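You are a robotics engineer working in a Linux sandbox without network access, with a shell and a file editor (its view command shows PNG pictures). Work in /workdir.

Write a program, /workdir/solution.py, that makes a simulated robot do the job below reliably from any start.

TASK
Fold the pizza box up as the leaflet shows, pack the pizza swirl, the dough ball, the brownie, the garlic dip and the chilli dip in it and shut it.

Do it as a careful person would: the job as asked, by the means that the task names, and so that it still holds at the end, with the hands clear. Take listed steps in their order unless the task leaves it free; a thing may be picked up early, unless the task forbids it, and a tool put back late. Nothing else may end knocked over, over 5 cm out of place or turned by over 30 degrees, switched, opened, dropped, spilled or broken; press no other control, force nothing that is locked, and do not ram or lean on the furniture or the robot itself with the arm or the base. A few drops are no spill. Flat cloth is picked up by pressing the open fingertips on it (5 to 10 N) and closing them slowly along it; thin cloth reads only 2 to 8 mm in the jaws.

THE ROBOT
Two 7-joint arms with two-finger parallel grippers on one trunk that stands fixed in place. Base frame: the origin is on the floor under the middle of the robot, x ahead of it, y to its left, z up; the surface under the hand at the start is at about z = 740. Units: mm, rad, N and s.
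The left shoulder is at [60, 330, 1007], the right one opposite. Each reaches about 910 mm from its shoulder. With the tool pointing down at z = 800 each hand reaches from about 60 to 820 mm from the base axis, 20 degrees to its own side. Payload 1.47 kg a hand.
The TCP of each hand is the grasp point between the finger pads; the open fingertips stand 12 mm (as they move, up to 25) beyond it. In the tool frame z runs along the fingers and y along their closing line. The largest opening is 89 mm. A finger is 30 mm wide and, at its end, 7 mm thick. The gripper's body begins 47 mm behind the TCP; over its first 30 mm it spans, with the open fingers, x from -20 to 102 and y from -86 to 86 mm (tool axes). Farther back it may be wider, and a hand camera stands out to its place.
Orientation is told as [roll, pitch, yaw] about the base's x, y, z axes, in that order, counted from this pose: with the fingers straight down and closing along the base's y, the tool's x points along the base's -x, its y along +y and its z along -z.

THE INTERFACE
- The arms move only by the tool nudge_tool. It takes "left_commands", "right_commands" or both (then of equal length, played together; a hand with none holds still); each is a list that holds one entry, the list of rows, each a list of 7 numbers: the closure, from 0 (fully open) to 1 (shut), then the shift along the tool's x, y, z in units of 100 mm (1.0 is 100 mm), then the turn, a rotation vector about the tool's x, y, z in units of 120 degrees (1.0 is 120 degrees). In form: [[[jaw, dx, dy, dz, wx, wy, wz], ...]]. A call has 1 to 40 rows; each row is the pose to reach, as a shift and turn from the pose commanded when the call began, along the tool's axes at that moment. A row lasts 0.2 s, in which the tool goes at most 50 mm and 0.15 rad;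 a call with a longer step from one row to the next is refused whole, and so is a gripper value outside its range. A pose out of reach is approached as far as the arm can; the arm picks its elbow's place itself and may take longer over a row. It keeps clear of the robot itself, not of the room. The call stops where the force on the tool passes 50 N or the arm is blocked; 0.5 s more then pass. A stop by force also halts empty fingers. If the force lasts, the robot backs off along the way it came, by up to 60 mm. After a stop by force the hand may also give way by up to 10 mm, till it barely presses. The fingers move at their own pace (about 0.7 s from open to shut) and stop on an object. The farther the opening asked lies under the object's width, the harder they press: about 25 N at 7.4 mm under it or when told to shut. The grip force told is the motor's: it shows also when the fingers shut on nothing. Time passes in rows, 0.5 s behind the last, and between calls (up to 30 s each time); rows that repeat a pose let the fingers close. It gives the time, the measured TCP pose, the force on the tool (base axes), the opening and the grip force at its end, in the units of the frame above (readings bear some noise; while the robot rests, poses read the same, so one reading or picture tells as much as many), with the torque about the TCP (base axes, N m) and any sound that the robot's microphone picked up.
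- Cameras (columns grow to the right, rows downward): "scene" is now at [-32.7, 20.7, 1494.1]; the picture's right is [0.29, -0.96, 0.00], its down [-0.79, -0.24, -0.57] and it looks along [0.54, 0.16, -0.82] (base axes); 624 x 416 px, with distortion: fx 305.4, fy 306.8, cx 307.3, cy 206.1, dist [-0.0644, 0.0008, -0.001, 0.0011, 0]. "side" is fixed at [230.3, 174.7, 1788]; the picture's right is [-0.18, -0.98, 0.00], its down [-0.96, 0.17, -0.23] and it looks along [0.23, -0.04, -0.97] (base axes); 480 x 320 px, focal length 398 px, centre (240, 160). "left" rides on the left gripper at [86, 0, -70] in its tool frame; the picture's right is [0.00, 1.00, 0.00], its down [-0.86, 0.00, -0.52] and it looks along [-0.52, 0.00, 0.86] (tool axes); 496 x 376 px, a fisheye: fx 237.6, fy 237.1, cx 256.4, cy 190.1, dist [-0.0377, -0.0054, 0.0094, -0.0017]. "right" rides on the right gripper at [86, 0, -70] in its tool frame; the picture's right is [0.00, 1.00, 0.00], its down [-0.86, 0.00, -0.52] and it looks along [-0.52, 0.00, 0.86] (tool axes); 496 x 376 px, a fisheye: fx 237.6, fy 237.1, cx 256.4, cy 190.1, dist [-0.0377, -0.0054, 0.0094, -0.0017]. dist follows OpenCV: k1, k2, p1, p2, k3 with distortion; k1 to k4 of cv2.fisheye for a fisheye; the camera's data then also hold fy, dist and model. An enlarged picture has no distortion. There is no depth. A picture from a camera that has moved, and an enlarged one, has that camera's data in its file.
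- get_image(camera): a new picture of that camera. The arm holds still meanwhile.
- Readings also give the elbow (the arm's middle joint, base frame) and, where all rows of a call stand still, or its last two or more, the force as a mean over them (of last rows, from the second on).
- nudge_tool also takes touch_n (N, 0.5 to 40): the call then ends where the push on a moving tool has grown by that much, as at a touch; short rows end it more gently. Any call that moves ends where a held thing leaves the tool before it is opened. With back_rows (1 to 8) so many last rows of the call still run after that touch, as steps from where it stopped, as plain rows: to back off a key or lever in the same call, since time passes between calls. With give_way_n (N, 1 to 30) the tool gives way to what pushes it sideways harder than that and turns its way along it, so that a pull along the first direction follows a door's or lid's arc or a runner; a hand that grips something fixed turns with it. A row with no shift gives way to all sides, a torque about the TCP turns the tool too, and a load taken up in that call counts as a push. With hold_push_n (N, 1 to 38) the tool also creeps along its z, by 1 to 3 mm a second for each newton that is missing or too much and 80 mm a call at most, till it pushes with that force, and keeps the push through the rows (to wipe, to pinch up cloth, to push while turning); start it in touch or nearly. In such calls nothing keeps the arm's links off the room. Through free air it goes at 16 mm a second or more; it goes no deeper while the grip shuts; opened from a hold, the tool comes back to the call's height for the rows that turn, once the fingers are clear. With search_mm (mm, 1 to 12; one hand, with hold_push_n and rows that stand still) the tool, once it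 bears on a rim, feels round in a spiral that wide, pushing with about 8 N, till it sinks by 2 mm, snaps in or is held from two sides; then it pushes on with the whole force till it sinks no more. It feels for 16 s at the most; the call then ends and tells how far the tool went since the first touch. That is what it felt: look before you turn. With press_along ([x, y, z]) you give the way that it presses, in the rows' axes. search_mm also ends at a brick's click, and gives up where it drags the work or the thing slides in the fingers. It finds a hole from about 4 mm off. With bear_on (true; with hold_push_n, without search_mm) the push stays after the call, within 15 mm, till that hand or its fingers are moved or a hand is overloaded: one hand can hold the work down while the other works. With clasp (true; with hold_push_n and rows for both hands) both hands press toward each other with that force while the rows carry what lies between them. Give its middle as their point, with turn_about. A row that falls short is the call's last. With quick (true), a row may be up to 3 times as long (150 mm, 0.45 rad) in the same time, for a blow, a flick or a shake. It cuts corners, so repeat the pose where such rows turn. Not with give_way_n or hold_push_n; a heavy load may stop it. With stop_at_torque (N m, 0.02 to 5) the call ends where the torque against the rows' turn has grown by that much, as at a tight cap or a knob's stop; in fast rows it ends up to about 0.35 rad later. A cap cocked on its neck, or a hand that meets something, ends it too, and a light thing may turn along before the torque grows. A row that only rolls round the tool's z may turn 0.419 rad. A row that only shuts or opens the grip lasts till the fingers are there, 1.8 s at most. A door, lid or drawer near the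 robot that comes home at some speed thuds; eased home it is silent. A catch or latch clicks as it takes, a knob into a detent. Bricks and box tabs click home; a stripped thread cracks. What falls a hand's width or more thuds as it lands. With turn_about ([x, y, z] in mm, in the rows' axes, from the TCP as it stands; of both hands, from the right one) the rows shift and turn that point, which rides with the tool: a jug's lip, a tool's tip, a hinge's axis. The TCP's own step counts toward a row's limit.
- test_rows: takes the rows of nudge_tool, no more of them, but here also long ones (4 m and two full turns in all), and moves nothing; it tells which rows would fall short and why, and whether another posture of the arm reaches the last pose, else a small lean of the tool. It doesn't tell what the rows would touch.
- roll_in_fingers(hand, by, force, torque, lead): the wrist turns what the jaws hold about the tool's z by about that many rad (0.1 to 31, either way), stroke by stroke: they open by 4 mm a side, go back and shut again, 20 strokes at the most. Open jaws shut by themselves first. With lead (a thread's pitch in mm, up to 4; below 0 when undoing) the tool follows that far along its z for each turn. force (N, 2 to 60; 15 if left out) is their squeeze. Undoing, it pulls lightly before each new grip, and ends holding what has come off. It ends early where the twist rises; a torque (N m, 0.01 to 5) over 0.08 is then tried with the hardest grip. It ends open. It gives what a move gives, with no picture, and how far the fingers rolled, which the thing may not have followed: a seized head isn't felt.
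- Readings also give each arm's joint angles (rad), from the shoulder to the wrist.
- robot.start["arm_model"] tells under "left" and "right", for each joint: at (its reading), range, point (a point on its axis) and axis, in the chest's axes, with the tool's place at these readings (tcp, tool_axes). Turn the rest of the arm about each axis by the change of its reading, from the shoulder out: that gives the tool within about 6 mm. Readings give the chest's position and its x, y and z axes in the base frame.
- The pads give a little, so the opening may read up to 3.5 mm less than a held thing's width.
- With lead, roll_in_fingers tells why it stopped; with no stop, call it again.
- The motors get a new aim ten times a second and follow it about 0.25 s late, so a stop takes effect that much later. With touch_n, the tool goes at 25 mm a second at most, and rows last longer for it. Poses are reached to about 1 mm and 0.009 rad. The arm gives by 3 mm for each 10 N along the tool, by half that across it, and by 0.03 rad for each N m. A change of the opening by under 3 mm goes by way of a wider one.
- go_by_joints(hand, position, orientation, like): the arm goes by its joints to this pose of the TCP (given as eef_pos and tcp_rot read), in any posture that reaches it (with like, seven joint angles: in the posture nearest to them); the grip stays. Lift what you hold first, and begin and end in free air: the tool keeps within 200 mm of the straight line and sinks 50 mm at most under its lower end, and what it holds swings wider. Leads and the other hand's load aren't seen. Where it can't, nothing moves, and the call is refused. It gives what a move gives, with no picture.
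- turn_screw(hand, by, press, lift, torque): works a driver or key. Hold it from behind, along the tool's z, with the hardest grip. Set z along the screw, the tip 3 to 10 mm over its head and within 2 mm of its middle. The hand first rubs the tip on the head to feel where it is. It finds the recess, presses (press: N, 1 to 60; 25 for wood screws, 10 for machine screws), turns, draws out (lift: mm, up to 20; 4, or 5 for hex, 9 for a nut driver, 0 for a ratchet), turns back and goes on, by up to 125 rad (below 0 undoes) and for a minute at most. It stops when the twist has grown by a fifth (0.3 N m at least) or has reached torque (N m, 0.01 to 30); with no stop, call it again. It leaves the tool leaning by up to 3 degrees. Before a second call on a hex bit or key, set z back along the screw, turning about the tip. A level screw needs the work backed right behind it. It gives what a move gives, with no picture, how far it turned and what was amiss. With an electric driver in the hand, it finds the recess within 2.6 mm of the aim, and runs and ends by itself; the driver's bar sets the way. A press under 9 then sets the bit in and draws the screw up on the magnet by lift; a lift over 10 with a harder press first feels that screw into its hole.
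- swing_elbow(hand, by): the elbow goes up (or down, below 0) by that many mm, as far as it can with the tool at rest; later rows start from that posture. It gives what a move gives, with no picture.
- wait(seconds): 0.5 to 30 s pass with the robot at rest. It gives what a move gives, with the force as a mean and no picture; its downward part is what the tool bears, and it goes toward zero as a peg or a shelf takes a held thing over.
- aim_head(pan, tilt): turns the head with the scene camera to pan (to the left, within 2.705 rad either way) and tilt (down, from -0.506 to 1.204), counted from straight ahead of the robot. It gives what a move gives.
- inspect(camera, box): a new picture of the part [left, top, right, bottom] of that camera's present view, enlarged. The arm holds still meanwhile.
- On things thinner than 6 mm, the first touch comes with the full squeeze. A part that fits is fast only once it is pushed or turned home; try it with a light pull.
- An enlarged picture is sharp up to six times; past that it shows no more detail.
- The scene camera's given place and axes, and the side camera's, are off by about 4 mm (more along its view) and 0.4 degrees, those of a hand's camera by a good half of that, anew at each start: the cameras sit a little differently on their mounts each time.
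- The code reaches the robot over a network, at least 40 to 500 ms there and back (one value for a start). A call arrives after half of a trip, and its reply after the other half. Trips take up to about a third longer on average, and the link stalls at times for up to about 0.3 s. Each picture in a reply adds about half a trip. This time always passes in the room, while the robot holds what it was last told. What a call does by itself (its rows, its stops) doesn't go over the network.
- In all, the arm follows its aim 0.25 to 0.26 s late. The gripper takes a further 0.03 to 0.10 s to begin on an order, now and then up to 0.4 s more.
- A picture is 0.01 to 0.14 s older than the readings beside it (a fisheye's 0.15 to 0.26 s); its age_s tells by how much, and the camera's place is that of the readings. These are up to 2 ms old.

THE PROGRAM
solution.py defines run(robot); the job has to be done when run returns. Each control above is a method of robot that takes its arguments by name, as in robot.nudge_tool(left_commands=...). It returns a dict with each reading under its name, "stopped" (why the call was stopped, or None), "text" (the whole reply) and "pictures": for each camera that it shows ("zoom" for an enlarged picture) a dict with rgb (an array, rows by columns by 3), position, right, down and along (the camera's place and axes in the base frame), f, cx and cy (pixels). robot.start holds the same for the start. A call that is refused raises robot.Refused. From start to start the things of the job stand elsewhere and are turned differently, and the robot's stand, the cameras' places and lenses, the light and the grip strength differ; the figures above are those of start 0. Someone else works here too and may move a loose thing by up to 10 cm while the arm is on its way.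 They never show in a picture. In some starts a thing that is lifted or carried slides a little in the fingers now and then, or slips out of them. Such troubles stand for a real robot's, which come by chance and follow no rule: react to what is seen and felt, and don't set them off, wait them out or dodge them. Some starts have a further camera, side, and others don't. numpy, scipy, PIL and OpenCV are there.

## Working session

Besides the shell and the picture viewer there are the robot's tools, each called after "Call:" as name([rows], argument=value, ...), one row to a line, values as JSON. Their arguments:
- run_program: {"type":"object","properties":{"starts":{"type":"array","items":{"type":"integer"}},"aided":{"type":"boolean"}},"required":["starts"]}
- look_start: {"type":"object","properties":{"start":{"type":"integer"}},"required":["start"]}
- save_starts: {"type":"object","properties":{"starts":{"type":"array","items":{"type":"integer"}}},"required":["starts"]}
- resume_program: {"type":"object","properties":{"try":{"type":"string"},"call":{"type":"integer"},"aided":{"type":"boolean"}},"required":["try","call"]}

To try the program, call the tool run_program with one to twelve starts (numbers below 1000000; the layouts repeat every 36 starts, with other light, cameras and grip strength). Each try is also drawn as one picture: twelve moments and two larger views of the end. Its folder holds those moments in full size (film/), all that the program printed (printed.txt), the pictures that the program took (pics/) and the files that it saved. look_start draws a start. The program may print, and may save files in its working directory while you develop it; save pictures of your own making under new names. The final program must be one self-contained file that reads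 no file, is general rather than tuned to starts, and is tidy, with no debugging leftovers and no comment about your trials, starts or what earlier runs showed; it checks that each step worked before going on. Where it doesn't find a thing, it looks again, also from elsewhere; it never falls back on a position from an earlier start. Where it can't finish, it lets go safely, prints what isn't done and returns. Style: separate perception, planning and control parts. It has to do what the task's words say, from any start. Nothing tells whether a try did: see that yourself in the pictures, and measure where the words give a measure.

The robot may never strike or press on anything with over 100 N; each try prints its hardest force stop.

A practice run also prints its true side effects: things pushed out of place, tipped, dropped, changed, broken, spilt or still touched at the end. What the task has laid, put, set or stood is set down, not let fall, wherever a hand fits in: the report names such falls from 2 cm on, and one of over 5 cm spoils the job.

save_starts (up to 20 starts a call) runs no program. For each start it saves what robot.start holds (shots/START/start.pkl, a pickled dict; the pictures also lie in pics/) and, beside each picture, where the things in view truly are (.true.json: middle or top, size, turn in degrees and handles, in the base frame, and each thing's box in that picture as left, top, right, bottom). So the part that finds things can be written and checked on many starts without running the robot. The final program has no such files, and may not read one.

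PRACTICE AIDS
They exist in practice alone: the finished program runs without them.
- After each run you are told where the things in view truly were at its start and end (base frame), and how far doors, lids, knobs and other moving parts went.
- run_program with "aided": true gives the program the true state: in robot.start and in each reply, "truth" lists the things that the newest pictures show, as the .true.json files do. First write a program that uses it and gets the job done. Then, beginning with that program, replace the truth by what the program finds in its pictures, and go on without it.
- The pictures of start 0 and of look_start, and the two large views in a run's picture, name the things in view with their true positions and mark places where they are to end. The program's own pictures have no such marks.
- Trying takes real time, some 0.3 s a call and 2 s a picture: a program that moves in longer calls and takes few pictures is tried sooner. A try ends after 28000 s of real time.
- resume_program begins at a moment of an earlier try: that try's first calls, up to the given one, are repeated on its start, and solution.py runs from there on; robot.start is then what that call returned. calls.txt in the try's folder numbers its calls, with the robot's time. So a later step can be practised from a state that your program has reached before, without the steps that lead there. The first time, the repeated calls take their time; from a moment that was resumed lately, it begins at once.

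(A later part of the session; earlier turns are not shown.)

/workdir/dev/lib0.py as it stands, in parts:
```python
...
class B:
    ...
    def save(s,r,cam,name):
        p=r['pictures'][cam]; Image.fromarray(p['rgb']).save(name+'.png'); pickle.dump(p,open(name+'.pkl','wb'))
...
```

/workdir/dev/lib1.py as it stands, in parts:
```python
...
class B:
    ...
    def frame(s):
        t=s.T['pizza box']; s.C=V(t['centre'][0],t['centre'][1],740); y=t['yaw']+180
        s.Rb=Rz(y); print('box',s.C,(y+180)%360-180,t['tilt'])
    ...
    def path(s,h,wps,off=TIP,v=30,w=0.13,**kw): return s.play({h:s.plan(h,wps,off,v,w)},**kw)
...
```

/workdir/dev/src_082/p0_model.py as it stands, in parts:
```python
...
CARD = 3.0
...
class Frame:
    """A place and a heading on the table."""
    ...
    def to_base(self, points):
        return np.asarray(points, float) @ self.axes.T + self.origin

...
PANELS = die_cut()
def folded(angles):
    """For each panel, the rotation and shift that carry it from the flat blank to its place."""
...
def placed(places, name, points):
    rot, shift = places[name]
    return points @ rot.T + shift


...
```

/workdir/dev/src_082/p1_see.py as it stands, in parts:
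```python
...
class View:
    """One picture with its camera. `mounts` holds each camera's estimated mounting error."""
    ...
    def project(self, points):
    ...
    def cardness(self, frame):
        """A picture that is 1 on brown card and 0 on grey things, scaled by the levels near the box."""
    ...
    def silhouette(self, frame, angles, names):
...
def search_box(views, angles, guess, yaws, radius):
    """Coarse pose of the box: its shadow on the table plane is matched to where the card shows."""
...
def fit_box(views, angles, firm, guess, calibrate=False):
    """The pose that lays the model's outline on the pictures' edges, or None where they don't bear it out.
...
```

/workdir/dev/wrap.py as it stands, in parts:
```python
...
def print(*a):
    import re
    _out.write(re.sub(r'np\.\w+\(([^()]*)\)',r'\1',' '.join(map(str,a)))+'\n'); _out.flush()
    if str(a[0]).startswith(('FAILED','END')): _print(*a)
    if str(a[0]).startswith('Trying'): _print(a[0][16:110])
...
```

```bash
cd /workdir && sed -n 1,330p src/p2_plan.py
```

```text
# =============================================================================================
# Planning
# =============================================================================================

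def pose(point, yaw, lean=(0, 0), opening=0.0, pad=0.0):
    """A hand's pose in the box frame, as one array that can be interpolated.

    `point` is the middle between the fingertips or, with `pad` at +-1, the end of one finger's pad.
    `lean` is a level vector: the way and the angle by which the back of the hand leans.
    """
    return np.r_[point, yaw, lean[:2], opening, pad].astype(float)


def pad_pose(point, out, yaw, lean, opening):
    """The pad of the finger on the side `out` ends at `point`, and the hand leans that way."""
    return pose(point, yaw, lean * out, opening, np.sign(out @ turn(Z, yaw) @ Y))


def changed(original, point=None, shift=(0, 0, 0), height=None, opening=None):
    new = original.copy()
    new[:3] = np.add(original[:3] if point is None else point, shift)
    new[2] = new[2] if height is None else height
    new[6] = new[6] if opening is None else opening
    return new


def pose_to_tool(frame, p):
    rot = frame.axes @ turn(vec(-p[5], p[4], 0), 1) @ turn(Z, p[3]) @ TOOL_DOWN
    return frame.to_base(p[:3]) - rot @ vec(0, p[7] * p[6] / 2, finger_reach(p[6])), rot, p[6]


def tool_to_pose(frame, tcp, rot, opening, pad, yaw_near):
    back = -frame.axes.T @ rot[:, 2]
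    lean = np.degrees(np.arccos(np.clip(back[2], -1, 1))) * unit(back[:2])
    upright = turn(vec(lean[1], -lean[0], 0), 1) @ frame.axes.T @ rot @ TOOL_DOWN
    point = frame.from_base(tcp + rot @ vec(0, pad * opening / 2, finger_reach(opening)))
    return pose(point, wrap(np.degrees(np.arctan2(upright[1, 0], upright[0, 0])), yaw_near), lean, opening, pad)


def body_of(p, part):
    """Where a point of the hand is, given in tool axes from between the fingertips."""
    return p[:3] + turn(vec(-p[5], p[4], 0), 1) @ turn(Z, p[3]) @ TOOL_DOWN @ (part - vec(0, p[7] * p[6] / 2, 0))


def line(a, b):
    return np.linspace(a, b, int(np.linalg.norm(np.subtract(a, b)) / 15) + 2)


def upright(angle):
    return Y * cos(angle) + Z * sin(angle)


# ---- Holding the card down -------------------------------------------------------------------

Hold = namedtuple("Hold", "hand spot force aside")

BACK_HINGE = PANELS["back wall"].hinge
CLEAR_OF_LID = pose((0, -430, 190), -180, (0, -10))

FLOOR_BY_RIGHT = Hold("right", pose((-48, 0, CARD), 0, (-18, 0)), 32, pose((135, 0, 100), -90, opening=40))
FLOOR_BY_LEFT = Hold("left", pose((45, -50, CARD), -180, (18, 0)), 32, pose((-135, -50, 100), -90, opening=40))
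TRAY_BY_RIGHT = Hold("right", pose((-10, -30, CARD), 0, (-15, -10)), 34, pose((135, -40, 95), -180))
TRAY_BY_LEFT = Hold("left", pose((0, 45, CARD), -180, (0, 18)), 24, pose((-60, -200, 130), -90))
BLANK_BY_LEFT = Hold("left", pose((0, -115, CARD), -180, (0, 18)), 34, CLEAR_OF_LID)
LID_BY_LEFT = Hold("left", pose((0, -245, CARD), -180, (0, 30)), 35, CLEAR_OF_LID)


def lid_arc(angles):
    """The holding fingertips on the lid, when that and the back wall stand at these angles."""
    return [changed(LID_BY_LEFT.spot, BACK_HINGE + 148.5 * upright(180 - a) + 2 * upright(90 - a)) for a in angles]


# ---- Folding a panel that lies flat ----------------------------------------------------------

FOLD_OPENING = 40.0


class Crease:
    """How one hand folds a panel: the card springs back by about a third, so it is bent well past its place.

    It is kept at `over` for `seconds`, and has to stay at `least`.
    """

    def __init__(self, name, hold, yaw, over=90, seconds=0, least=0, depth=10, hinge=None, length=None, lean=20):
        panel = PANELS[name]
        self.name, self.hold, self.hand, self.yaw = name, hold, OTHER[hold.hand], yaw
        self.over, self.seconds, self.least = over, seconds, least
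        self.depth, self.lean, self.out = depth, lean, panel.out
        self.hinge = panel.hinge * (1, 1, 0) if hinge is None else vec(*hinge, 0)
        self.length = length or panel.length

    def along(self, angle):
        return self.out * cos(angle) + Z * sin(angle)

    def pad_at(self, point, lean=None):
        return pad_pose(point, self.out, self.yaw, self.lean if lean is None else lean, FOLD_OPENING)

    def beside(self, gap, height, lean=None):
        return self.pad_at(self.hinge + self.out * (self.length + gap) + height * Z, lean)

    def behind(self, angle):
        """The pad behind the panel when that stands at this angle."""
        lean = max(self.lean, min(20, angle / 7))
        contact = max(angle, 90 - lean)
        edge = self.hinge + CARD / 2 * Z + self.length * self.along(angle)
        return self.pad_at(edge - self.depth * self.along(contact) + CARD / 2 * self.along(contact - 90), lean)

    def sweep(self, start, end):
        return [self.behind(a) for a in np.linspace(start, end, int(abs(end - start) / 9) + 2)]


FAR_SIDE = Crease("far side", FLOOR_BY_RIGHT, -90, over=154, seconds=10, least=50, depth=12)
NEAR_SIDE = Crease("near side", FLOOR_BY_LEFT, -90, over=154, seconds=10, least=50, depth=12, hinge=(-91.5, -50))
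INNER_WALL = Crease("inner wall", TRAY_BY_RIGHT, -180, hinge=(0, 151), length=55.7)
NEAR_WING = Crease("near wing", LID_BY_LEFT, -270, over=164, seconds=5, least=50, lean=13)
FAR_WING = Crease("far wing", LID_BY_LEFT, -270, over=164, seconds=5, least=50)
FLAP = Crease("flap", LID_BY_LEFT, -180, over=100, seconds=2, least=20)

EARS = {"near back ear": TRAY_BY_LEFT, "far back ear": TRAY_BY_LEFT,
        "far front ear": TRAY_BY_RIGHT, "near front ear": TRAY_BY_RIGHT}


def back_wall(flap_angle):
    """The back wall is raised by the far end of the lid, which is the nearer the more the flap is bent."""
    return Crease("back wall", TRAY_BY_LEFT, -180, over=110, depth=20, length=236 + 44 * cos(flap_angle), lean=45)


def ear_path(name):
    """Shut fingers sweep an ear of a standing side wall far in: the way down to it, in, and out again."""
    side, end = 1 if "far" in name else -1, 1 if "front" in name else -1

    def behind(angle, gap=0.0, height=14):
        along, normal = vec(-side * sin(angle), end * cos(angle), 0), vec(side * cos(angle), end * sin(angle), 0)
        point = vec(92 * side, 93.3 * end, height) + 35 * along + normal * (gap + 1.5 + np.abs(normal) @ (15, 11, 0))
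        lean = 8 if name == "near front ear" else 10 * side * np.clip(angle / 90, 0, 1)
        return pose(point, -180 if end > 0 else 0, (lean, 8 * end))

    return ([behind(-50, 9, 85), behind(-50, 9)],
            [behind(a) for a in list(range(-45, 0, 15)) + list(range(0, 156, 5))],
            [behind(a) for a in range(155, 69, -10)] + [behind(70, 25), behind(70, 25, 85)])


# ---- The double front wall -------------------------------------------------------------------

def on_inner_wall(front, top, inner, distance):
    """A point of the inner wall's outer face, at these angles of the three creases."""
    total = front + top + inner
    return (PANELS["front wall"].hinge + 53 * upright(front) + 6.8 * upright(front + top)
            + distance * upright(total) + CARD / 2 * upright(total - 90))


def front_pose(point, opening, lean):
    return pad_pose(point, Y, -180, lean, opening)


def front_raise_path():
    """One pad goes under the lifted inner wall and creases the front wall upright: the way under, up and off."""
    under = [front_pose((0, 214, 7), 40, 20), front_pose((0, 196, 7), 40, 20)]
    up = [front_pose(on_inner_wall(a, 12, 22, 28), 40, 35 - a / 7) for a in range(10, 91, 10)]
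    away = [front_pose(on_inner_wall(a, 12, 22, 28), 40, 22) for a in range(90, 39, -10)]
    return under, up, away + [front_pose((0, 195, 78), 46, 25), front_pose((25, 220, 75), 46, 28)]


def front_roll_path():
    """The outer pad stays at the front wall while the inner fingertip rolls the inner wall over the ears."""
    def stage(front, top, inner, distance, lean, opening=None):
        tip = on_inner_wall(front, top, inner, distance) + 48 * X
        opening = opening or (97.5 - tip[1]) / cos(lean)
        return front_pose(tip + opening * upright(-lean), opening, lean)

    return ([front_pose((48, 220, 75), 46, 28), front_pose((48, 212, 46), 46, 30)]
            + [stage(a, 13, 10, 26, lean, 46) for a, lean in ((50, 48), (60, 55), (75, 55), (85, 55))],
            [stage(90, *s) for s in ((28, 17, 26, 55, 44), (40, 19, 26, 46, 42), (50, 20, 27, 38), (62, 21, 29, 30),
                                     (73, 22, 33, 22), (83, 25, 38, 14), (88, 32, 42, 8), (88, 47, 44, 3), (88, 66, 45, 0))])


FRONT_SQUEEZING = [front_pose((48, 98.5, 13), 33, 0), front_pose((48, 98.5, 15), 22, 0), front_pose((48, 98.5, 22), 6.5, 0)]
ROUND_FRONT_WALL = pose((48, 93.3, 22), -180, (15, 0), 6.5)
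ON_FRONT_WALL = pose((-52, 90, 57), -90, (-10, -18))


# ---- Packing ---------------------------------------------------------------------------------

SLOTS = {"brownie": (0, 32), "pizza swirl": (33, -35), "dough ball": (-33, -35),
         "garlic dip": (-52, 32), "chilli dip": (52, 32)}
CARRY_HEIGHT = 76.0
TRAY_WALLS = np.concatenate([line((-92, 92 * s, 0), (92, 92 * s, 0)) for s in (-1, 1)]
                            + [line((92 * s, -92, 0), (92 * s, 92, 0)) for s in (-1, 1)])

Grasp = namedtuple("Grasp", "yaw tilt width")


def gripping(point, yaw, tilt, opening):
    """A pose that is tilted about the line along which the fingers close."""
    return pose(point, yaw, tilt * turn(Z, yaw) @ X, opening)


def choose_grasp(name, sighting, frame, shoulder, obstacles, wall):
    """A grasp in base axes, within reach here and over the box, clear of the wall and of these (point, radius) obstacles."""
    food, away = FOODS[name], sighting.point - shoulder
    natural = np.degrees(np.arctan2(away[1], away[0])) - 180
    turns = [(natural + a, food.length) for a in range(-130, 131, 10)]
    if name == "brownie":
        turns = [(wrap(sighting.yaw + a, natural), food.length if a % 180 else food.width) for a in range(0, 360, 90)]

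    def cost(grasp):
        p = gripping(sighting.point * (1, 1, 0), grasp.yaw, grasp.tilt, grasp.width + 20)
        fingers = [body_of(p, vec(x, s * (grasp.width / 2 + 16), 0)) for s in (-1, 1) for x in (-12, 12)]
        gap = min([np.linalg.norm((f - point)[:2]) - radius for f in fingers for point, radius in obstacles] + [15])
        to_wall = min(wall - body_of(p, part)[1] - radius for part, radius in HAND_PARTS)
        at_slot = frame.to_base(body_of(gripping((*SLOTS[name], 0), -180, grasp.tilt, grasp.width), WRIST))
        span, slot_span = (np.linalg.norm((wrist - shoulder)[:2]) for wrist in (body_of(p, WRIST), at_slot))
        to_side = 70 - SLOTS[name][0] * np.sign(-grasp.tilt) - abs(grasp.tilt)
        lacking = sum(max(0, -room) for room in (to_wall - 8, REACH - 20 - span, span - NEAREST, REACH - slot_span,
                                                 slot_span - NEAREST - 30, to_side, 150 - abs(grasp.yaw - natural)))
        return 30 * lacking - 10 * gap + 0.2 * abs(grasp.yaw - natural) + 2 * abs(grasp.tilt)

    return min((Grasp(yaw, tilt, width) for yaw, width in turns for tilt in range(-36, 37, 4)), key=cost)


def fits_in_box(name, x, y, contents):
    """Whether a food that lies there is on the box's floor and leaves room for the lid's wings and flap."""
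    radius = FOODS[name].length / 2
    return (max(abs(x), y, -y - 12) + radius < 82
            and all(np.hypot(x - u, y - v) > radius + FOODS[n].width / 2 - 9 for n, (u, v) in contents.items()))


def choose_slot(name, contents):
    """The place nearest to the food's own slot at which it and the fingers keep clear of what is in the box."""
    radius = FOODS[name].length / 2
    x, y = np.mgrid[-52:53, -50:46]
    cost = 0.1 * np.hypot(x - SLOTS[name][0], y - SLOTS[name][1]) + 9 * np.maximum(abs(x) + radius - 76, 0)
    for other, (u, v) in contents.items():
        from_body = np.hypot(x - u, y - v) - radius
        from_fingers = np.hypot(np.maximum(abs(x - u) - 15, 0), np.maximum(abs(abs(y - v) - radius - 6) - 6, 0))
        cost += np.maximum(FOODS[other].width / 2 + 3 - np.minimum(from_body, from_fingers), 0)
    return vec(x.flat[np.argmin(cost)], y.flat[np.argmin(cost)])


# ---- Shutting --------------------------------------------------------------------------------

LID_HINGE = BACK_HINGE + 53 * Z
SHUT_HEIGHT = 56.0


def shut_fingers_on(point, normal, lean):
    """The right hand's shut fingers, leaning back, against a panel's face at `point`."""
    back, side = upright(90 + lean), upright(lean)
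    stand_off = max(abs(half * side @ normal) - k * back @ normal for k, half in ((0, 6.5), (8.5, 13)))
    return pad_pose(point + normal * (CARD / 2 + stand_off), -Y, -180, lean, 0)


def under_lid(angle):
    return shut_fingers_on(BACK_HINGE + 222 * upright(180 - angle), upright(270 - angle), min(60, 15 + 2 * angle))


def on_lid(slope, distance, opening, lean):
    """The right hand's upper finger on the lid; as it opens, the lower finger gets behind the back wall."""
    point, normal = LID_HINGE + distance * upright(slope), upright(slope + 90)
    if opening == 0:
        return shut_fingers_on(point, normal, lean)
    point = point + normal * (CARD / 2 + 7 * max(0, sin(slope - lean))) - opening * upright(lean)
    return pad_pose(point, -Y, -180, lean, opening)


def on_flap(slope, angle, distance, lean):
    """The left hand's lower pad on the flap."""
    point = LID_HINGE + 183.3 * upright(slope) + distance * upright(slope - angle)
    return front_pose(point + CARD / 2 * upright(slope - angle + 90), 30, lean)


def on_lid_end(height, opening, lean):
    """The left hand's upper fingertip on the lid, near the flap."""
    return front_pose(vec(0, 66, height) + opening * upright(-lean), opening, lean)


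BEFORE_FRONT_WALL = pose((0, 120, 38), -180, (0, 60))
LID_LOWERING = [on_lid(*s) for s in ((78, 162, 0, 60), (65, 150, 0, 55), (55, 140, 0, 48), (47, 128, 20, 42),
                                     (40, 105, 60, 34), (33, 82, 85, 28), (25, 71, 83, 37))]
OFF_LID = [pad_pose((0, -125, 45), -Y, -180, 37, 85), pad_pose((0, -220, 160), -Y, -180, 20, 85)]
FLAP_TUCKING = [on_flap(*s) for s in ((25, 70, 23, 50), (23, 90, 23, 50), (21, 110, 23, 55), (18, 124, 23, 60),
                                      (14, 125, 21, 60), (11, 123, 20, 60))]
LID_PRESSING = [on_lid_end(*s) for s in ((90, 27, 60), (83, 24, 60), (79, 28, 38), (76, 36, 20), (72, 52, 12))]


# ---- Where the box has to lie ----------------------------------------------------------------

Needs = namedtuple("Needs", "clear borne off_edge wrists hold")

TRAY = ["floor", "back wall", "lid", "flap", "far wing", "near wing"]
DRAG_SPOTS = {"left": pose((0, 122, CARD), -180, (0, 15)), "right": pose((0, -123, CARD), -180, (0, -8))}
PULL_GRIP = pose((0, 93.3, 22), -180, opening=5)


def needs_of(panels, hold, poses, clear=(), borne=(), off_edge=()):
    """What a step asks of the box's place.

    These `panels` and the `clear` points keep off other things, the `borne` points lie over the table,
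    the `off_edge` points lie well on or well off it, and the hands reach these `poses` and can press for the `hold`.
    """
    rim = np.concatenate([PANELS[name].rim + 4 * PANELS[name].normal for name in panels])
    rim = np.r_[rim[flat_depth(Frame(), rim) < 0][::6], line((-100, 105, 0), (100, 105, 0))]
    within = np.mgrid[-60:61:60, -330:91:60, 0:1].reshape(3, -1).T
    wrists = {hand: np.array([body_of(p, WRIST) for p in poses.get(hand, []) + [hold.spot] * (hand == hold.hand)])
              for hand in HANDS}
    borne = np.vstack([(-60, 90, 0), (-60, -90, 0), hold.spot[:3] - 20 * X, *borne])
    return Needs(np.vstack([rim, within, *clear]), borne, np.reshape(off_edge, (-1, 3)), wrists, hold)


def crease_needs(crease, panels, room, breadth=45):
    """For folding a panel: the hand wants `room` beyond its edge, over this `breadth` to either side."""
    edge, across = crease.hinge + crease.length * crease.out, np.cross(Z, crease.out)
    beyond = edge + room * crease.out
    return needs_of(panels, crease.hold, {crease.hand: [crease.beside(9, 5), crease.behind(crease.over)]},
                    [line(beyond - breadth * across, beyond + breadth * across)],
                    off_edge=line(edge - 15 * across, edge + 15 * across))


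def ear_needs(name):
    hold, (down, inward, _) = EARS[name], ear_path(name)
    around = [down[1][:3] + 40 * turn(Z, a) @ X for a in range(0, 360, 45)] + [body_of(down[1], 70 * X)]
    return needs_of(PANELS, hold, {OTHER[hold.hand]: down + inward[::6]}, around)


def front_needs():
    catch, roll = front_roll_path()
    return needs_of(PANELS, TRAY_BY_RIGHT, {"left": [INNER_WALL.beside(9, 5)] + catch + roll[::2], "right": [ON_FRONT_WALL]},
                    [line((-25, 235, 0), (25, 235, 0))], [ON_FRONT_WALL[:3] - 15 * X])
```

```bash
cd /workdir && cat > dev/sheet.py <<'E'
import sys,glob,os
from PIL import Image,ImageDraw
run,a,b=sys.argv[1],int(sys.argv[2]),int(sys.argv[3])
kinds=sys.argv[4].split(',') if len(sys.argv)>4 else None
fs=[f for f in sorted(glob.glob(f'runs/{run}/pics/*.png')) if a<=int(os.path.basename(f).split('_')[0])<=b and (not kinds or any(k in f for k in kinds))]
print([os.path.basename(f) for f in fs])
W,H,C=420,310,4
im=Image.new('RGB',(W*C,H*((len(fs)+C-1)//C)))
for i,f in enumerate(fs):
    p=Image.open(f).convert('RGB'); p.thumbnail((W,H)); ImageDraw.Draw(p).text((3,3),os.path.basename(f),fill='yellow'); im.paste(p,(W*(i%C),H*(i//C)))
im.save('v.png')
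E
python dev/sheet.py 082_start140 498 540
```

```text
['498_zoom.png', '499_right.png', '505_zoom.png', '506_right.png', '509_zoom.png', '510_left.png', '511_right.png', '514_zoom.png', '515_left.png', '516_right.png', '525_zoom.png', '526_right.png', '532_zoom.png', '533_right.png', '538_zoom.png', '539_left.png', '540_right.png']
```

View /workdir/v.png

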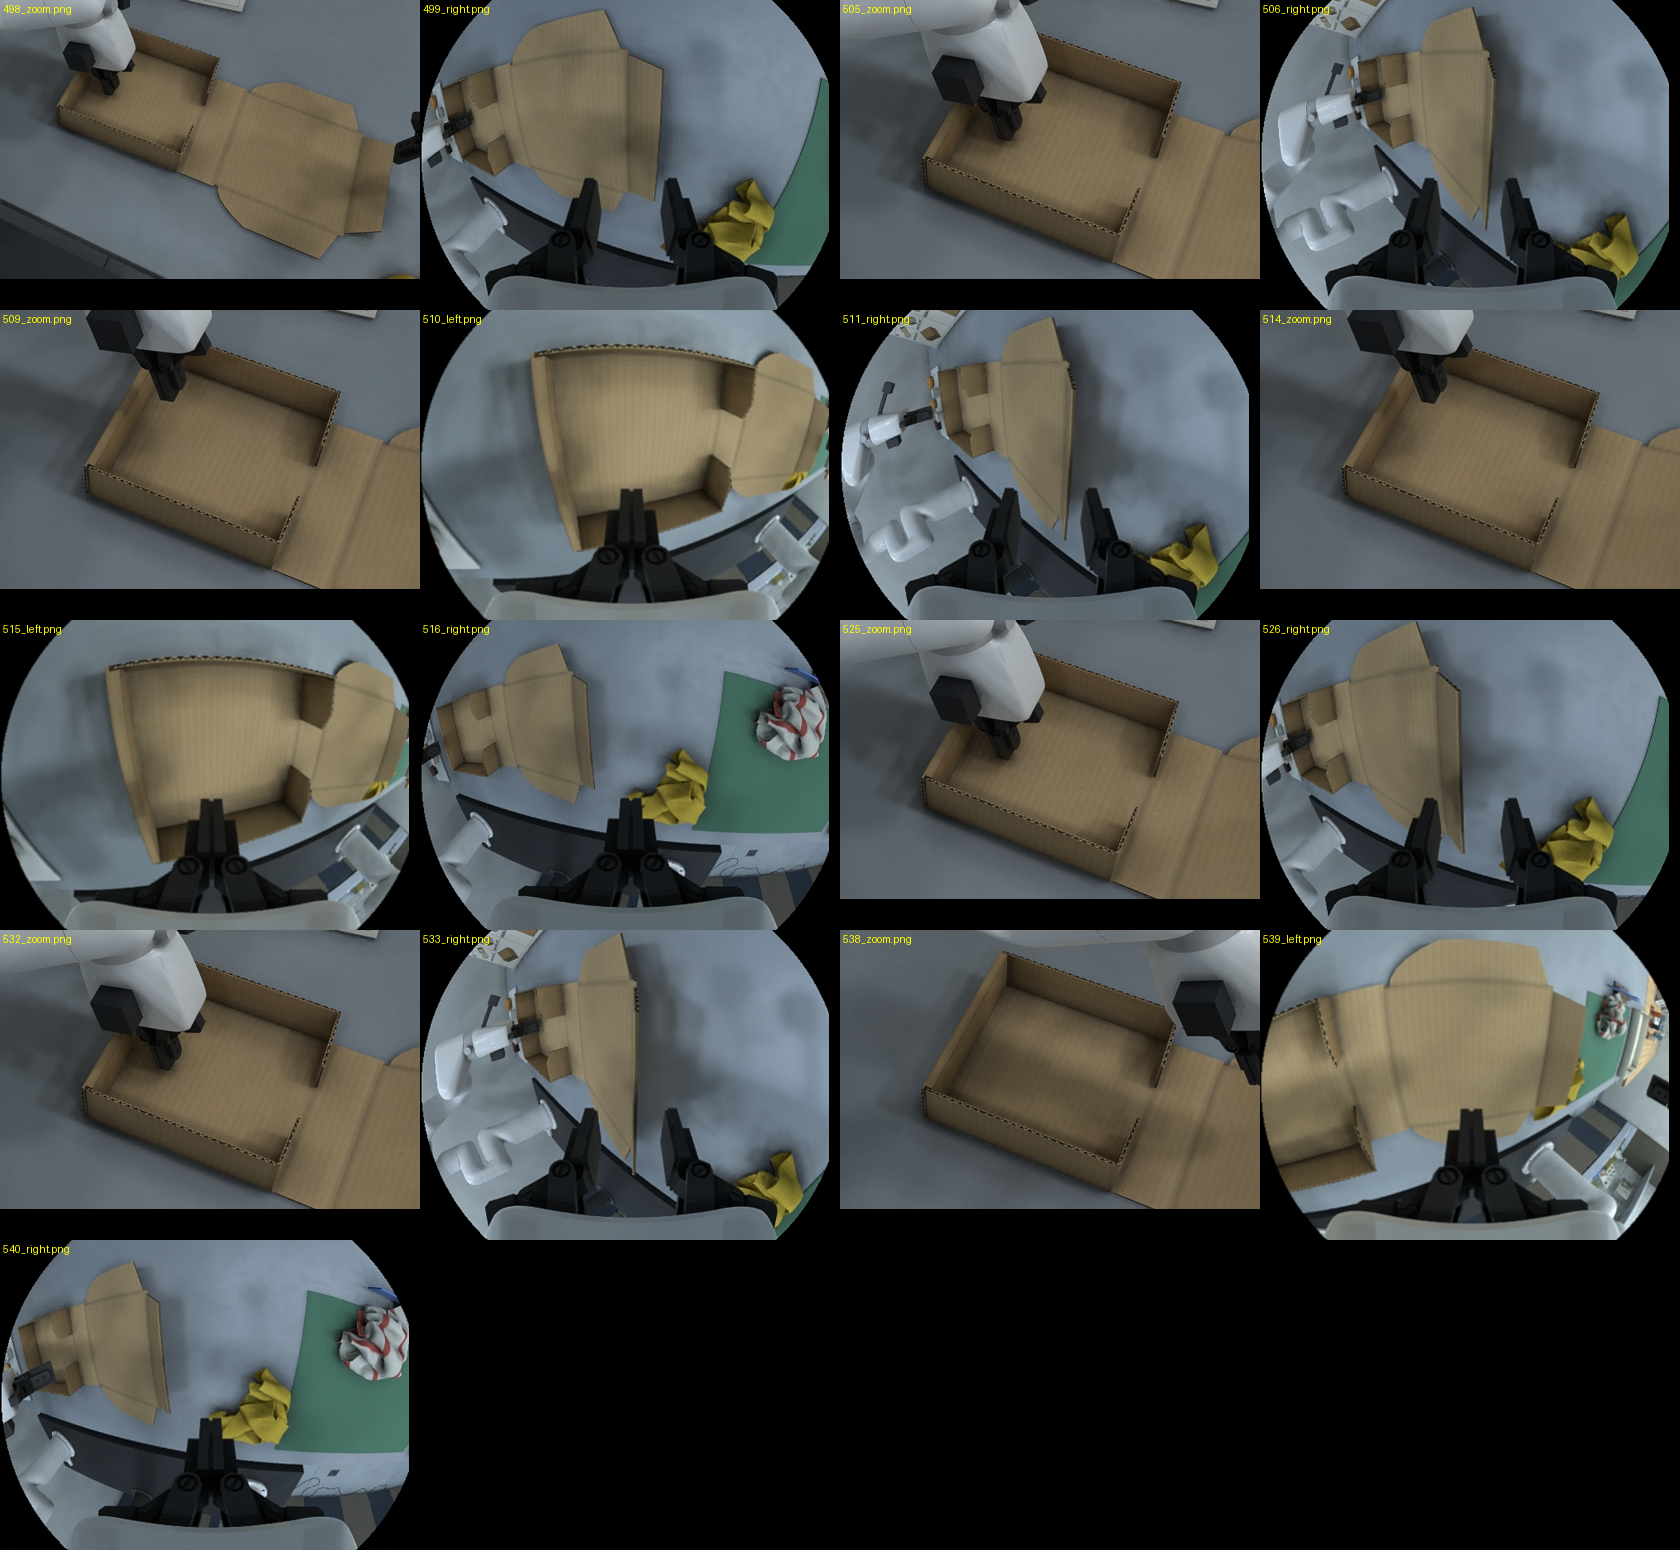

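```bash
cd /workdir && cat > dev/off.py <<'E'
import sys,json,glob,pickle
sys.path.insert(0,'/workdir')
import numpy as np, cv2
from PIL import Image
import importlib.util
src=''.join(open(f).read() for f in sorted(glob.glob('/workdir/src/p*.py')))
exec(src)
_caps=robot_capsules
def load(run,name,mounts,reading=None,arms=None):
    global robot_capsules
    d=json.load(open(f'/workdir/runs/{run}/pics/{name}.json')); d['rgb']=np.array(Image.open(f'/workdir/runs/{run}/pics/{name}.png').convert('RGB'))
    cam=name.split('_')[1]; cam='scene' if cam=='zoom' else cam
    robot_capsules=_caps if reading else (lambda a,r: [])
    return View(cam,d,reading,arms,mounts)
def overlay(v,frame,angles,scale=2):
    im=cv2.resize(v.data['rgb'],None,fx=scale,fy=scale,interpolation=cv2.INTER_CUBIC); pl=folded(angles)
    for n,p in PANELS.items():
        px=v.project(frame.to_base(placed(pl,n,p.rim+CARD*Z)))
        cv2.polylines(im,[np.round((px+.5)*scale-.5).astype(np.int32)],True,(0,255,0),1)
    return im
TRAYA={"front wall": 90, "wall top": 86, "inner wall": 94, "far side": 89, "near side": 89,"far front ear": 90, "near front ear": 90}
E
cat runs/082_start140/pics/499_right.json; echo; cat > dev/t1.py <<'E'
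exec(open('/workdir/dev/off.py').read())
m={c:np.zeros(6) for c in('scene','left','right')}
R='082_start140'
A={**TRAYA,'far back ear':88,'near back ear':88}
ims=[]
for names in (('498_zoom','499_right'),('525_zoom','526_right')):
    vs=[load(R,n,m) for n in names]
    g=search_box(vs,A,Frame(430,180,0),np.arange(-20,21,2),100)
    f=fit_box(vs,A,list(TRAYA)+['floor','back wall'],g) or g
    print(f.x,f.y,f.yaw)
    best=[]
    cs=[np.clip(v.cardness(f),0,1) for v in vs]
    for lid in range(0,25,2):
        for flap in range(0,90,5):
            s=0
            for v,c in zip(vs,cs):
                sil=v.silhouette(f,{**A,'lid':lid,'flap':flap},list(PANELS))>0
                s+=((2*c-1)*sil*(v.rgb.sum(-1)>120)).sum()
            best.append((s,lid,flap))
    best.sort(reverse=True); print(best[:5])
    ims+=[overlay(v,f,{**A,'lid':best[0][1],'flap':best[0][2]}) for v in vs]
W=Image.new('RGB',(1600,1200))
for i,im in enumerate(ims):
    p=Image.fromarray(im); p.thumbnail((800,600)); W.paste(p,(800*(i%2),600*(i//2)))
W.save('v2.png')
E
python dev/t1.py; python dev/sheet.py 082_start140 0 245 scene,zoom
```

```text
{"position": [519.2, -243.1, 923.8], "right": [0.0134, -0.9401, -0.3407], "down": [-0.8518, -0.1892, 0.4886], "along": [-0.5238, 0.2837, -0.8032], "f": 237.6, "cx": 256.4, "cy": 190.1, "fy": 237.1, "dist": [-0.0377, -0.0054, 0.0094, -0.0017], "model": "fisheye", "age_s": 0.179}
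437.9083463112077 169.45738827750716 1.4402583943129763
[(np.float32(110319.42), 2, 5), (np.float32(110264.53), 2, 10), (np.float32(110248.87), 2, 0), (np.float32(110079.2), 2, 15), (np.float32(110058.08), 4, 0)]
438.21893760671014 169.15640299656266 1.4514248925785829
[(np.float32(125742.97), 14, 20), (np.float32(125657.56), 12, 30), (np.float32(125449.3), 16, 15), (np.float32(125424.28), 10, 35), (np.float32(125407.92), 16, 10)]
['000_scene.png', '002_scene.png', '009_scene.png', '013_scene.png', '017_scene.png', '018_zoom.png', '022_zoom.png', '074_zoom.png', '077_zoom.png', '085_scene.png', '089_scene.png', '093_scene.png', '094_zoom.png', '098_zoom.png', '128_zoom.png', '131_zoom.png', '139_scene.png', '143_scene.png', '147_scene.png', '148_zoom.png', '152_zoom.png', '191_zoom.png', '199_scene.png', '204_scene.png', '209_scene.png', '210_zoom.png', '213_zoom.png', '240_zoom.png']
```

View /workdir/v2.png

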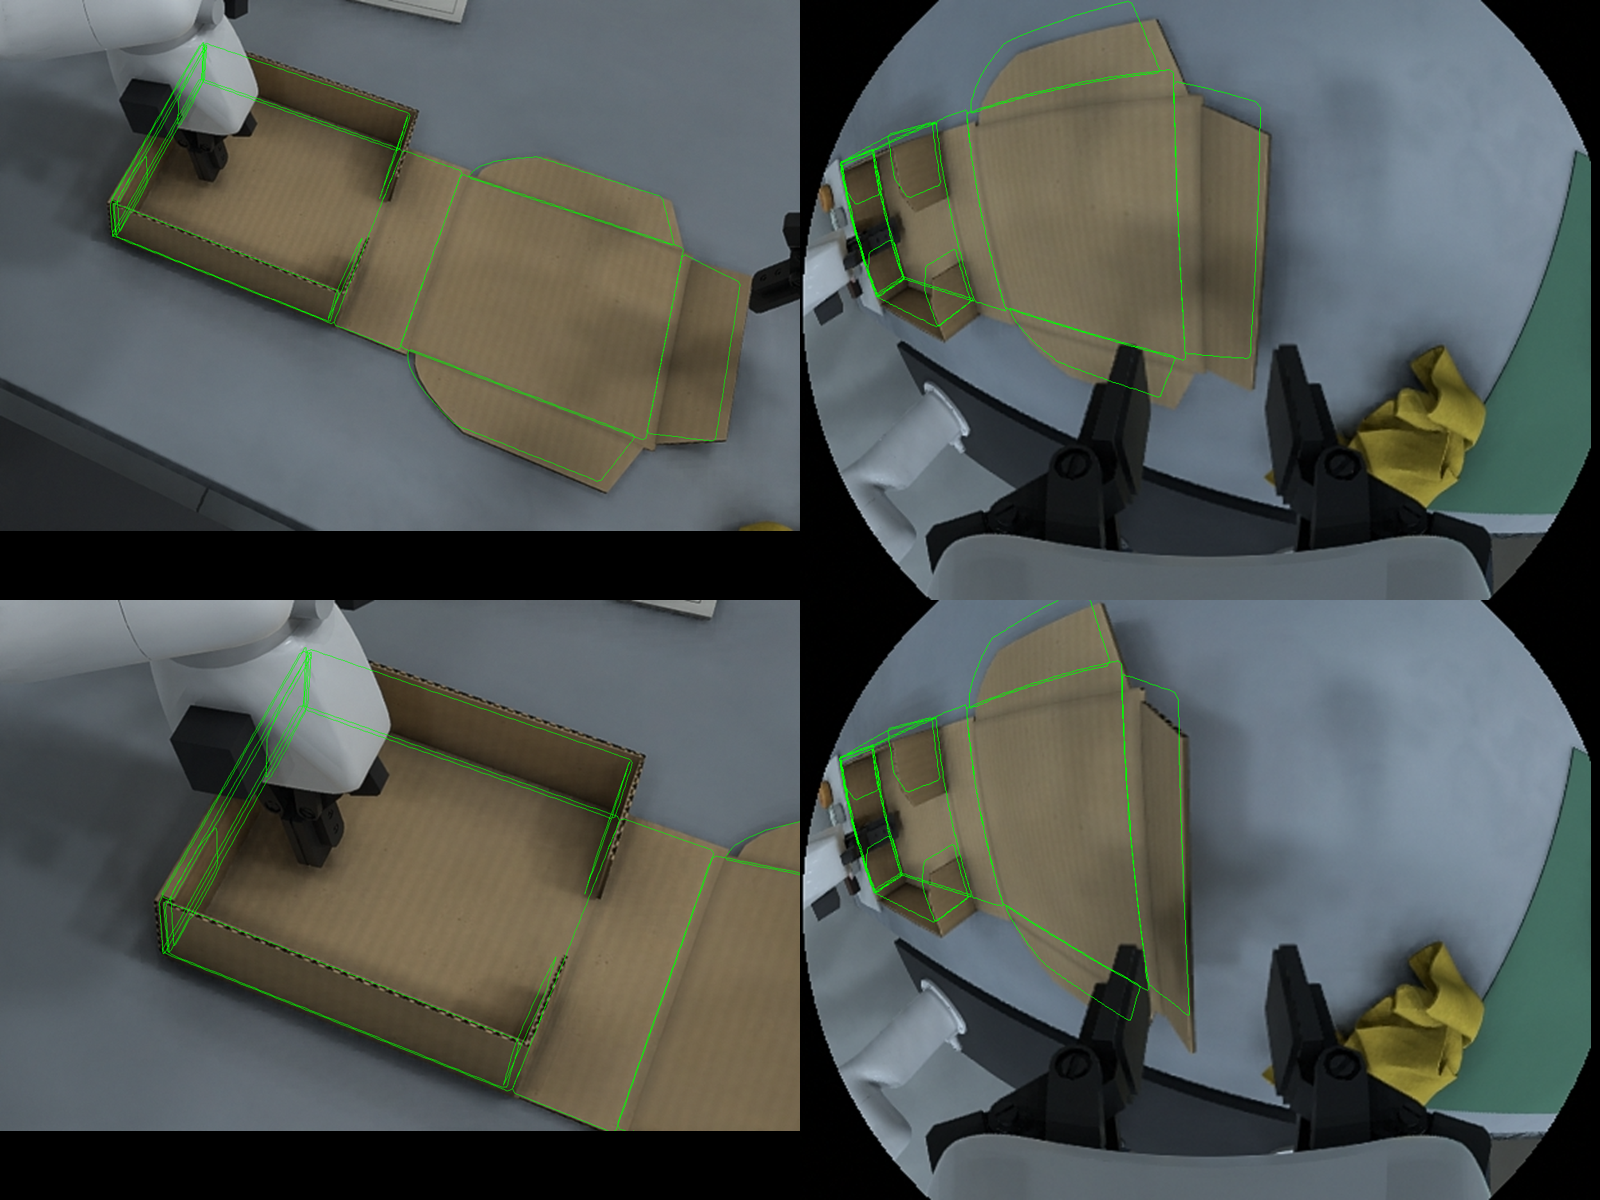

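```bash
cd /workdir && cat dev/wrap.py; ls -d runs/074* runs/080*; grep -n "back ear" runs/080_start19/out.txt | cut -c1-400 | head -20
```

```text
# ================= development wrapper =================
import pickle, base64, zlib, traceback, time as _time
np.set_printoptions(precision=1, suppress=True, linewidth=220)
SHORT={'left side':'Fs','right side':'Ns','left front ear':'Ffe','right front ear':'Nfe','left back ear':'Fbe','right back ear':'Nbe','front wall':'f1','wall top':'f2','inner wall':'f3','back wall':'k1','lid':'k2','lid flap':'k3','left lid wing':'Fw','right lid wing':'Nw'}
_print=print; _out=open('out.txt','w')
def print(*a):
    import re
    _out.write(re.sub(r'np\.\w+\(([^()]*)\)',r'\1',' '.join(map(str,a)))+'\n'); _out.flush()
    if str(a[0]).startswith(('FAILED','END')): _print(*a)
    if str(a[0]).startswith('Trying'): _print(a[0][16:110])
class Spy:
    def __init__(s, robot, n=0):
        s._r=robot; s.n=n; s.start=robot.start; s.Refused=robot.Refused; s.T={}; s.job=None; s.log=open('calls_log.txt','w'); s.t=robot.start['t']; s.note(robot.start)
    def note(s,r):
        s.t=r.get('t',s.t)
        for t in r.get('truth') or []: s.T[t['name'].replace('pizza box ','')]=t
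    def angles(s):
        return ' '.join('%s=%.0f'%(v,s.T[k]['now']) for k,v in SHORT.items() if k in s.T and abs(s.T[k]['now'])>.7)
    def __getattr__(s,name):
        f=getattr(s._r,name)
        def call(**k):
            try: r=f(**k)
            except s.Refused as e:
                print('REFUSED',name,e); raise
            s.n+=1; s.note(r)
            if name in('nudge_tool','wait','go_by_joints','swing_elbow'):
                who=traceback.extract_stack()[:-1]; who='>'.join(f.name for f in who if f.name not in('run','send','<lambda>','<module>','<genexpr>','_run_module_as_main','_run_code','run_path','_run_module_code','move'))[-60:]
                o='%d t=%.0f %s'%(s.n,s.t,who)
                if s.job:
                    H=s.job.hands; old=H.reading; H.reading=r
                    for h in HANDS:
                        if h+'_commands' in k or h in H.pressing:
                            m=H.measured(h); o+=' | %s%s n%d %s y%.0f l%s w%.1f F%s'%(h[0].upper(),'' if h+'_commands' in k else '(still)',len(k.get(h+'_commands',[[]])[0]),m[:3],m[3],m[4:6].round(),m[6],H.force(h))+' e%d,%d,%d'%tuple(r[h+'_elbow'])
                    H.reading=old
                notes=[l for l in r['text'].split('\n') if any(w in l for w in('out of reach','heard','leant','stopped','short'))]
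                o+=' '+s.angles() if r.get('truth') else ''
                s.log.write(o+''.join('\n      ! '+l[:260] for l in notes)+'\n'); s.log.flush()
                for l in notes:
                    if 'out of reach' in l or 'leant' in l or 'thud' in l: print('   !!',s.n,who[-30:],l[:200])
            return r
        return call
_locate=Eyes.locate; LOOKS=[]
def locate(self,*a,**k):
    old=self.frame; v=_locate(self,*a,**k); s=self.robot; f=self.frame; b=s.T.get('pizza box')
    o='  look#%d t=%.0f %s moved %s'%(s.n,s.t,vec(f.x,f.y,f.yaw) if v else 'FAILED',vec(f.x-old.x,f.y-old.y,f.yaw-old.yaw))
    if b: o+=' err %s tilt %s %s'%(vec(f.x-b['centre'][0],f.y-b['centre'][1],wrap(f.yaw-b['yaw']-180)),b['tilt'],s.angles())
    print(o); s.log.write(o+'\n')
    import hashlib,copy
    LOOKS.append(dict(n=s.n,reading={k:x for k,x in self.reading.items() if k!='pictures'},frame=(f.x,f.y,f.yaw),angles=dict(self.angles),firm=list(self.firm),mounts=copy.deepcopy(self.mounts),truth=copy.deepcopy(s.T),
        views=[(x.camera,hashlib.md5(np.ascontiguousarray(x.data['rgb']).tobytes()).hexdigest()) for x in v or []]))
    pickle.dump(LOOKS,open('looks.pkl','wb'))
    return v
Eyes.locate=locate
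_calibrate=Eyes.calibrate; SURVEYS=[]
def calibrate(self,views):
    ok=_calibrate(self,views); s=self.robot
    SURVEYS.append(dict(views=[dict(v.__dict__,rgb=None,warmth=None) for v in views],frame=(self.frame.x,self.frame.y,self.frame.yaw),room=self.room and self.room.__dict__,tints=self.tints))
    pickle.dump(SURVEYS,open('survey.pkl','wb'))
    print('   survey',ok,vec(*SURVEYS[-1]['frame']),self.room and (self.room.wall,self.room.edge,[len(x) for x in self.room.overlaps(self.frame,3)]),{k:[round(x) for x in v['centre']] for k,v in s.T.items() if 'cloth' in k or 'towel' in k})
    return ok
Eyes.calibrate=calibrate
def snapshot(job,spy,i):
    e,h=job.eyes,job.hands
    plain=lambda o,skip:{k:v for k,v in o.__dict__.items() if k not in skip}
    d=dict(step=i,n=spy.n,arms={k:a.__dict__ for k,a in job.arms.items()},eyes=plain(e,('robot','arms','frame','room','scene','reading')),frame=(e.frame.x,e.frame.y,e.frame.yaw),room=e.room and e.room.__dict__,
           hands=plain(h,('robot','arms','eyes','reading')),holding=next((k for k,v in globals().items() if v is job.holding and isinstance(v,Hold)),None),sightings={k:tuple(v) for k,v in job.sightings.items()},parkings=[tuple(p) for p in job.parked],job=plain(job,('robot','arms','eyes','hands','sightings','holding','parkings','parked')),reading={k:v for k,v in h.reading.items() if k not in('pictures',)})
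    open('state_%d.bin'%i,'wb').write(zlib.compress(pickle.dumps(d)))
def run(robot):
    st=STATE and min((pickle.loads(zlib.decompress(base64.b64decode(x))) for x in STATE),key=lambda d:abs(d['reading']['t']-robot.start['t']))
    if st and isinstance(st['hands']['pressing'],set): st['hands']['pressing']={h:33*Z for h in st['hands']['pressing']}
    spy=Spy(robot,st['n'] if st else 0); first=0
    if st:
        class A(ArmModel):
            def __init__(s,start,hand): s.__dict__.update(st['arms'][hand])
        globals()['ArmModel']=A; spy.start=st['reading']
    job=Job(spy); spy.job=job
    if st:
        first=st['step']; job.eyes.__dict__.update(st['eyes']); job.eyes.frame=Frame(*st['frame']); job.hands.__dict__.update(st['hands']); job.__dict__.update(st['job']); job.holding=globals().get(st['holding']); job.parkings=[Parking(*p) for p in st.get('parkings',[])]; job.parked=list(job.parkings); job.sightings={k:Sighting(*v) for k,v in st['sightings'].items()}
        job.eyes.room=Room.__new__(Room); job.eyes.room.__dict__=st['room']; job.eyes.view('scene')
    t0=_time.time()
    try:
        steps=job.steps()
        for i,step in enumerate(steps):
            if i<first: continue
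            if i>first or not st: snapshot(job,spy,i)
            if first<STOP<=i: break
            print('== %d %s (call %d, t=%.0f, real %.0f)'%(i,step.words,spy.n,spy.t,_time.time()-t0)); spy.log.write('== %d %s\n'%(i,step.words))
            job.perform(step,steps[i+1:])
        print('END t=%.0f'%spy.t,spy.angles())
    except Exception as e:
        print('FAILED call',spy.n,repr(e)[:300],'@',' > '.join('%s:%d'%(f.name,f.lineno) for f in traceback.extract_tb(e.__traceback__)[1:]),spy.angles())
        for c in('scene','left','right'): job.eyes.view(c)
        with suppress(Trouble): job.back_out()
runs/074_start101
runs/074_start102
runs/074_start103
runs/074_start105
runs/074_start106
runs/074_start107
runs/074_start92
runs/074_start93
runs/074_start94
runs/074_start95
runs/074_start96
runs/074_start98
runs/080_start13
runs/080_start19
runs/080_start21
runs/080_start27
runs/080_start32
runs/080_start49
runs/080_start68
20:== 4 fold in the near back ear (call 157, t=247, real 441)
23:== 5 fold in the far back ear (call 178, t=287, real 486)
```

```bash
cd /workdir && python - <<'E'
from PIL import Image
W=Image.new('RGB',(1600,1100))
a=Image.open('runs/082_start140/pics/505_zoom.png').convert('RGB'); print(a.size)
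W.paste(a.crop((360,90,560,380)).resize((760,1100),Image.BICUBIC),(0,0))
a=Image.open('runs/082_start140/pics/539_left.png').convert('RGB')
W.paste(a.crop((0,50,190,300)).resize((836,1100),Image.BICUBIC),(764,0))
W.save('v2.png')
E
```

```text
(624, 414)
```

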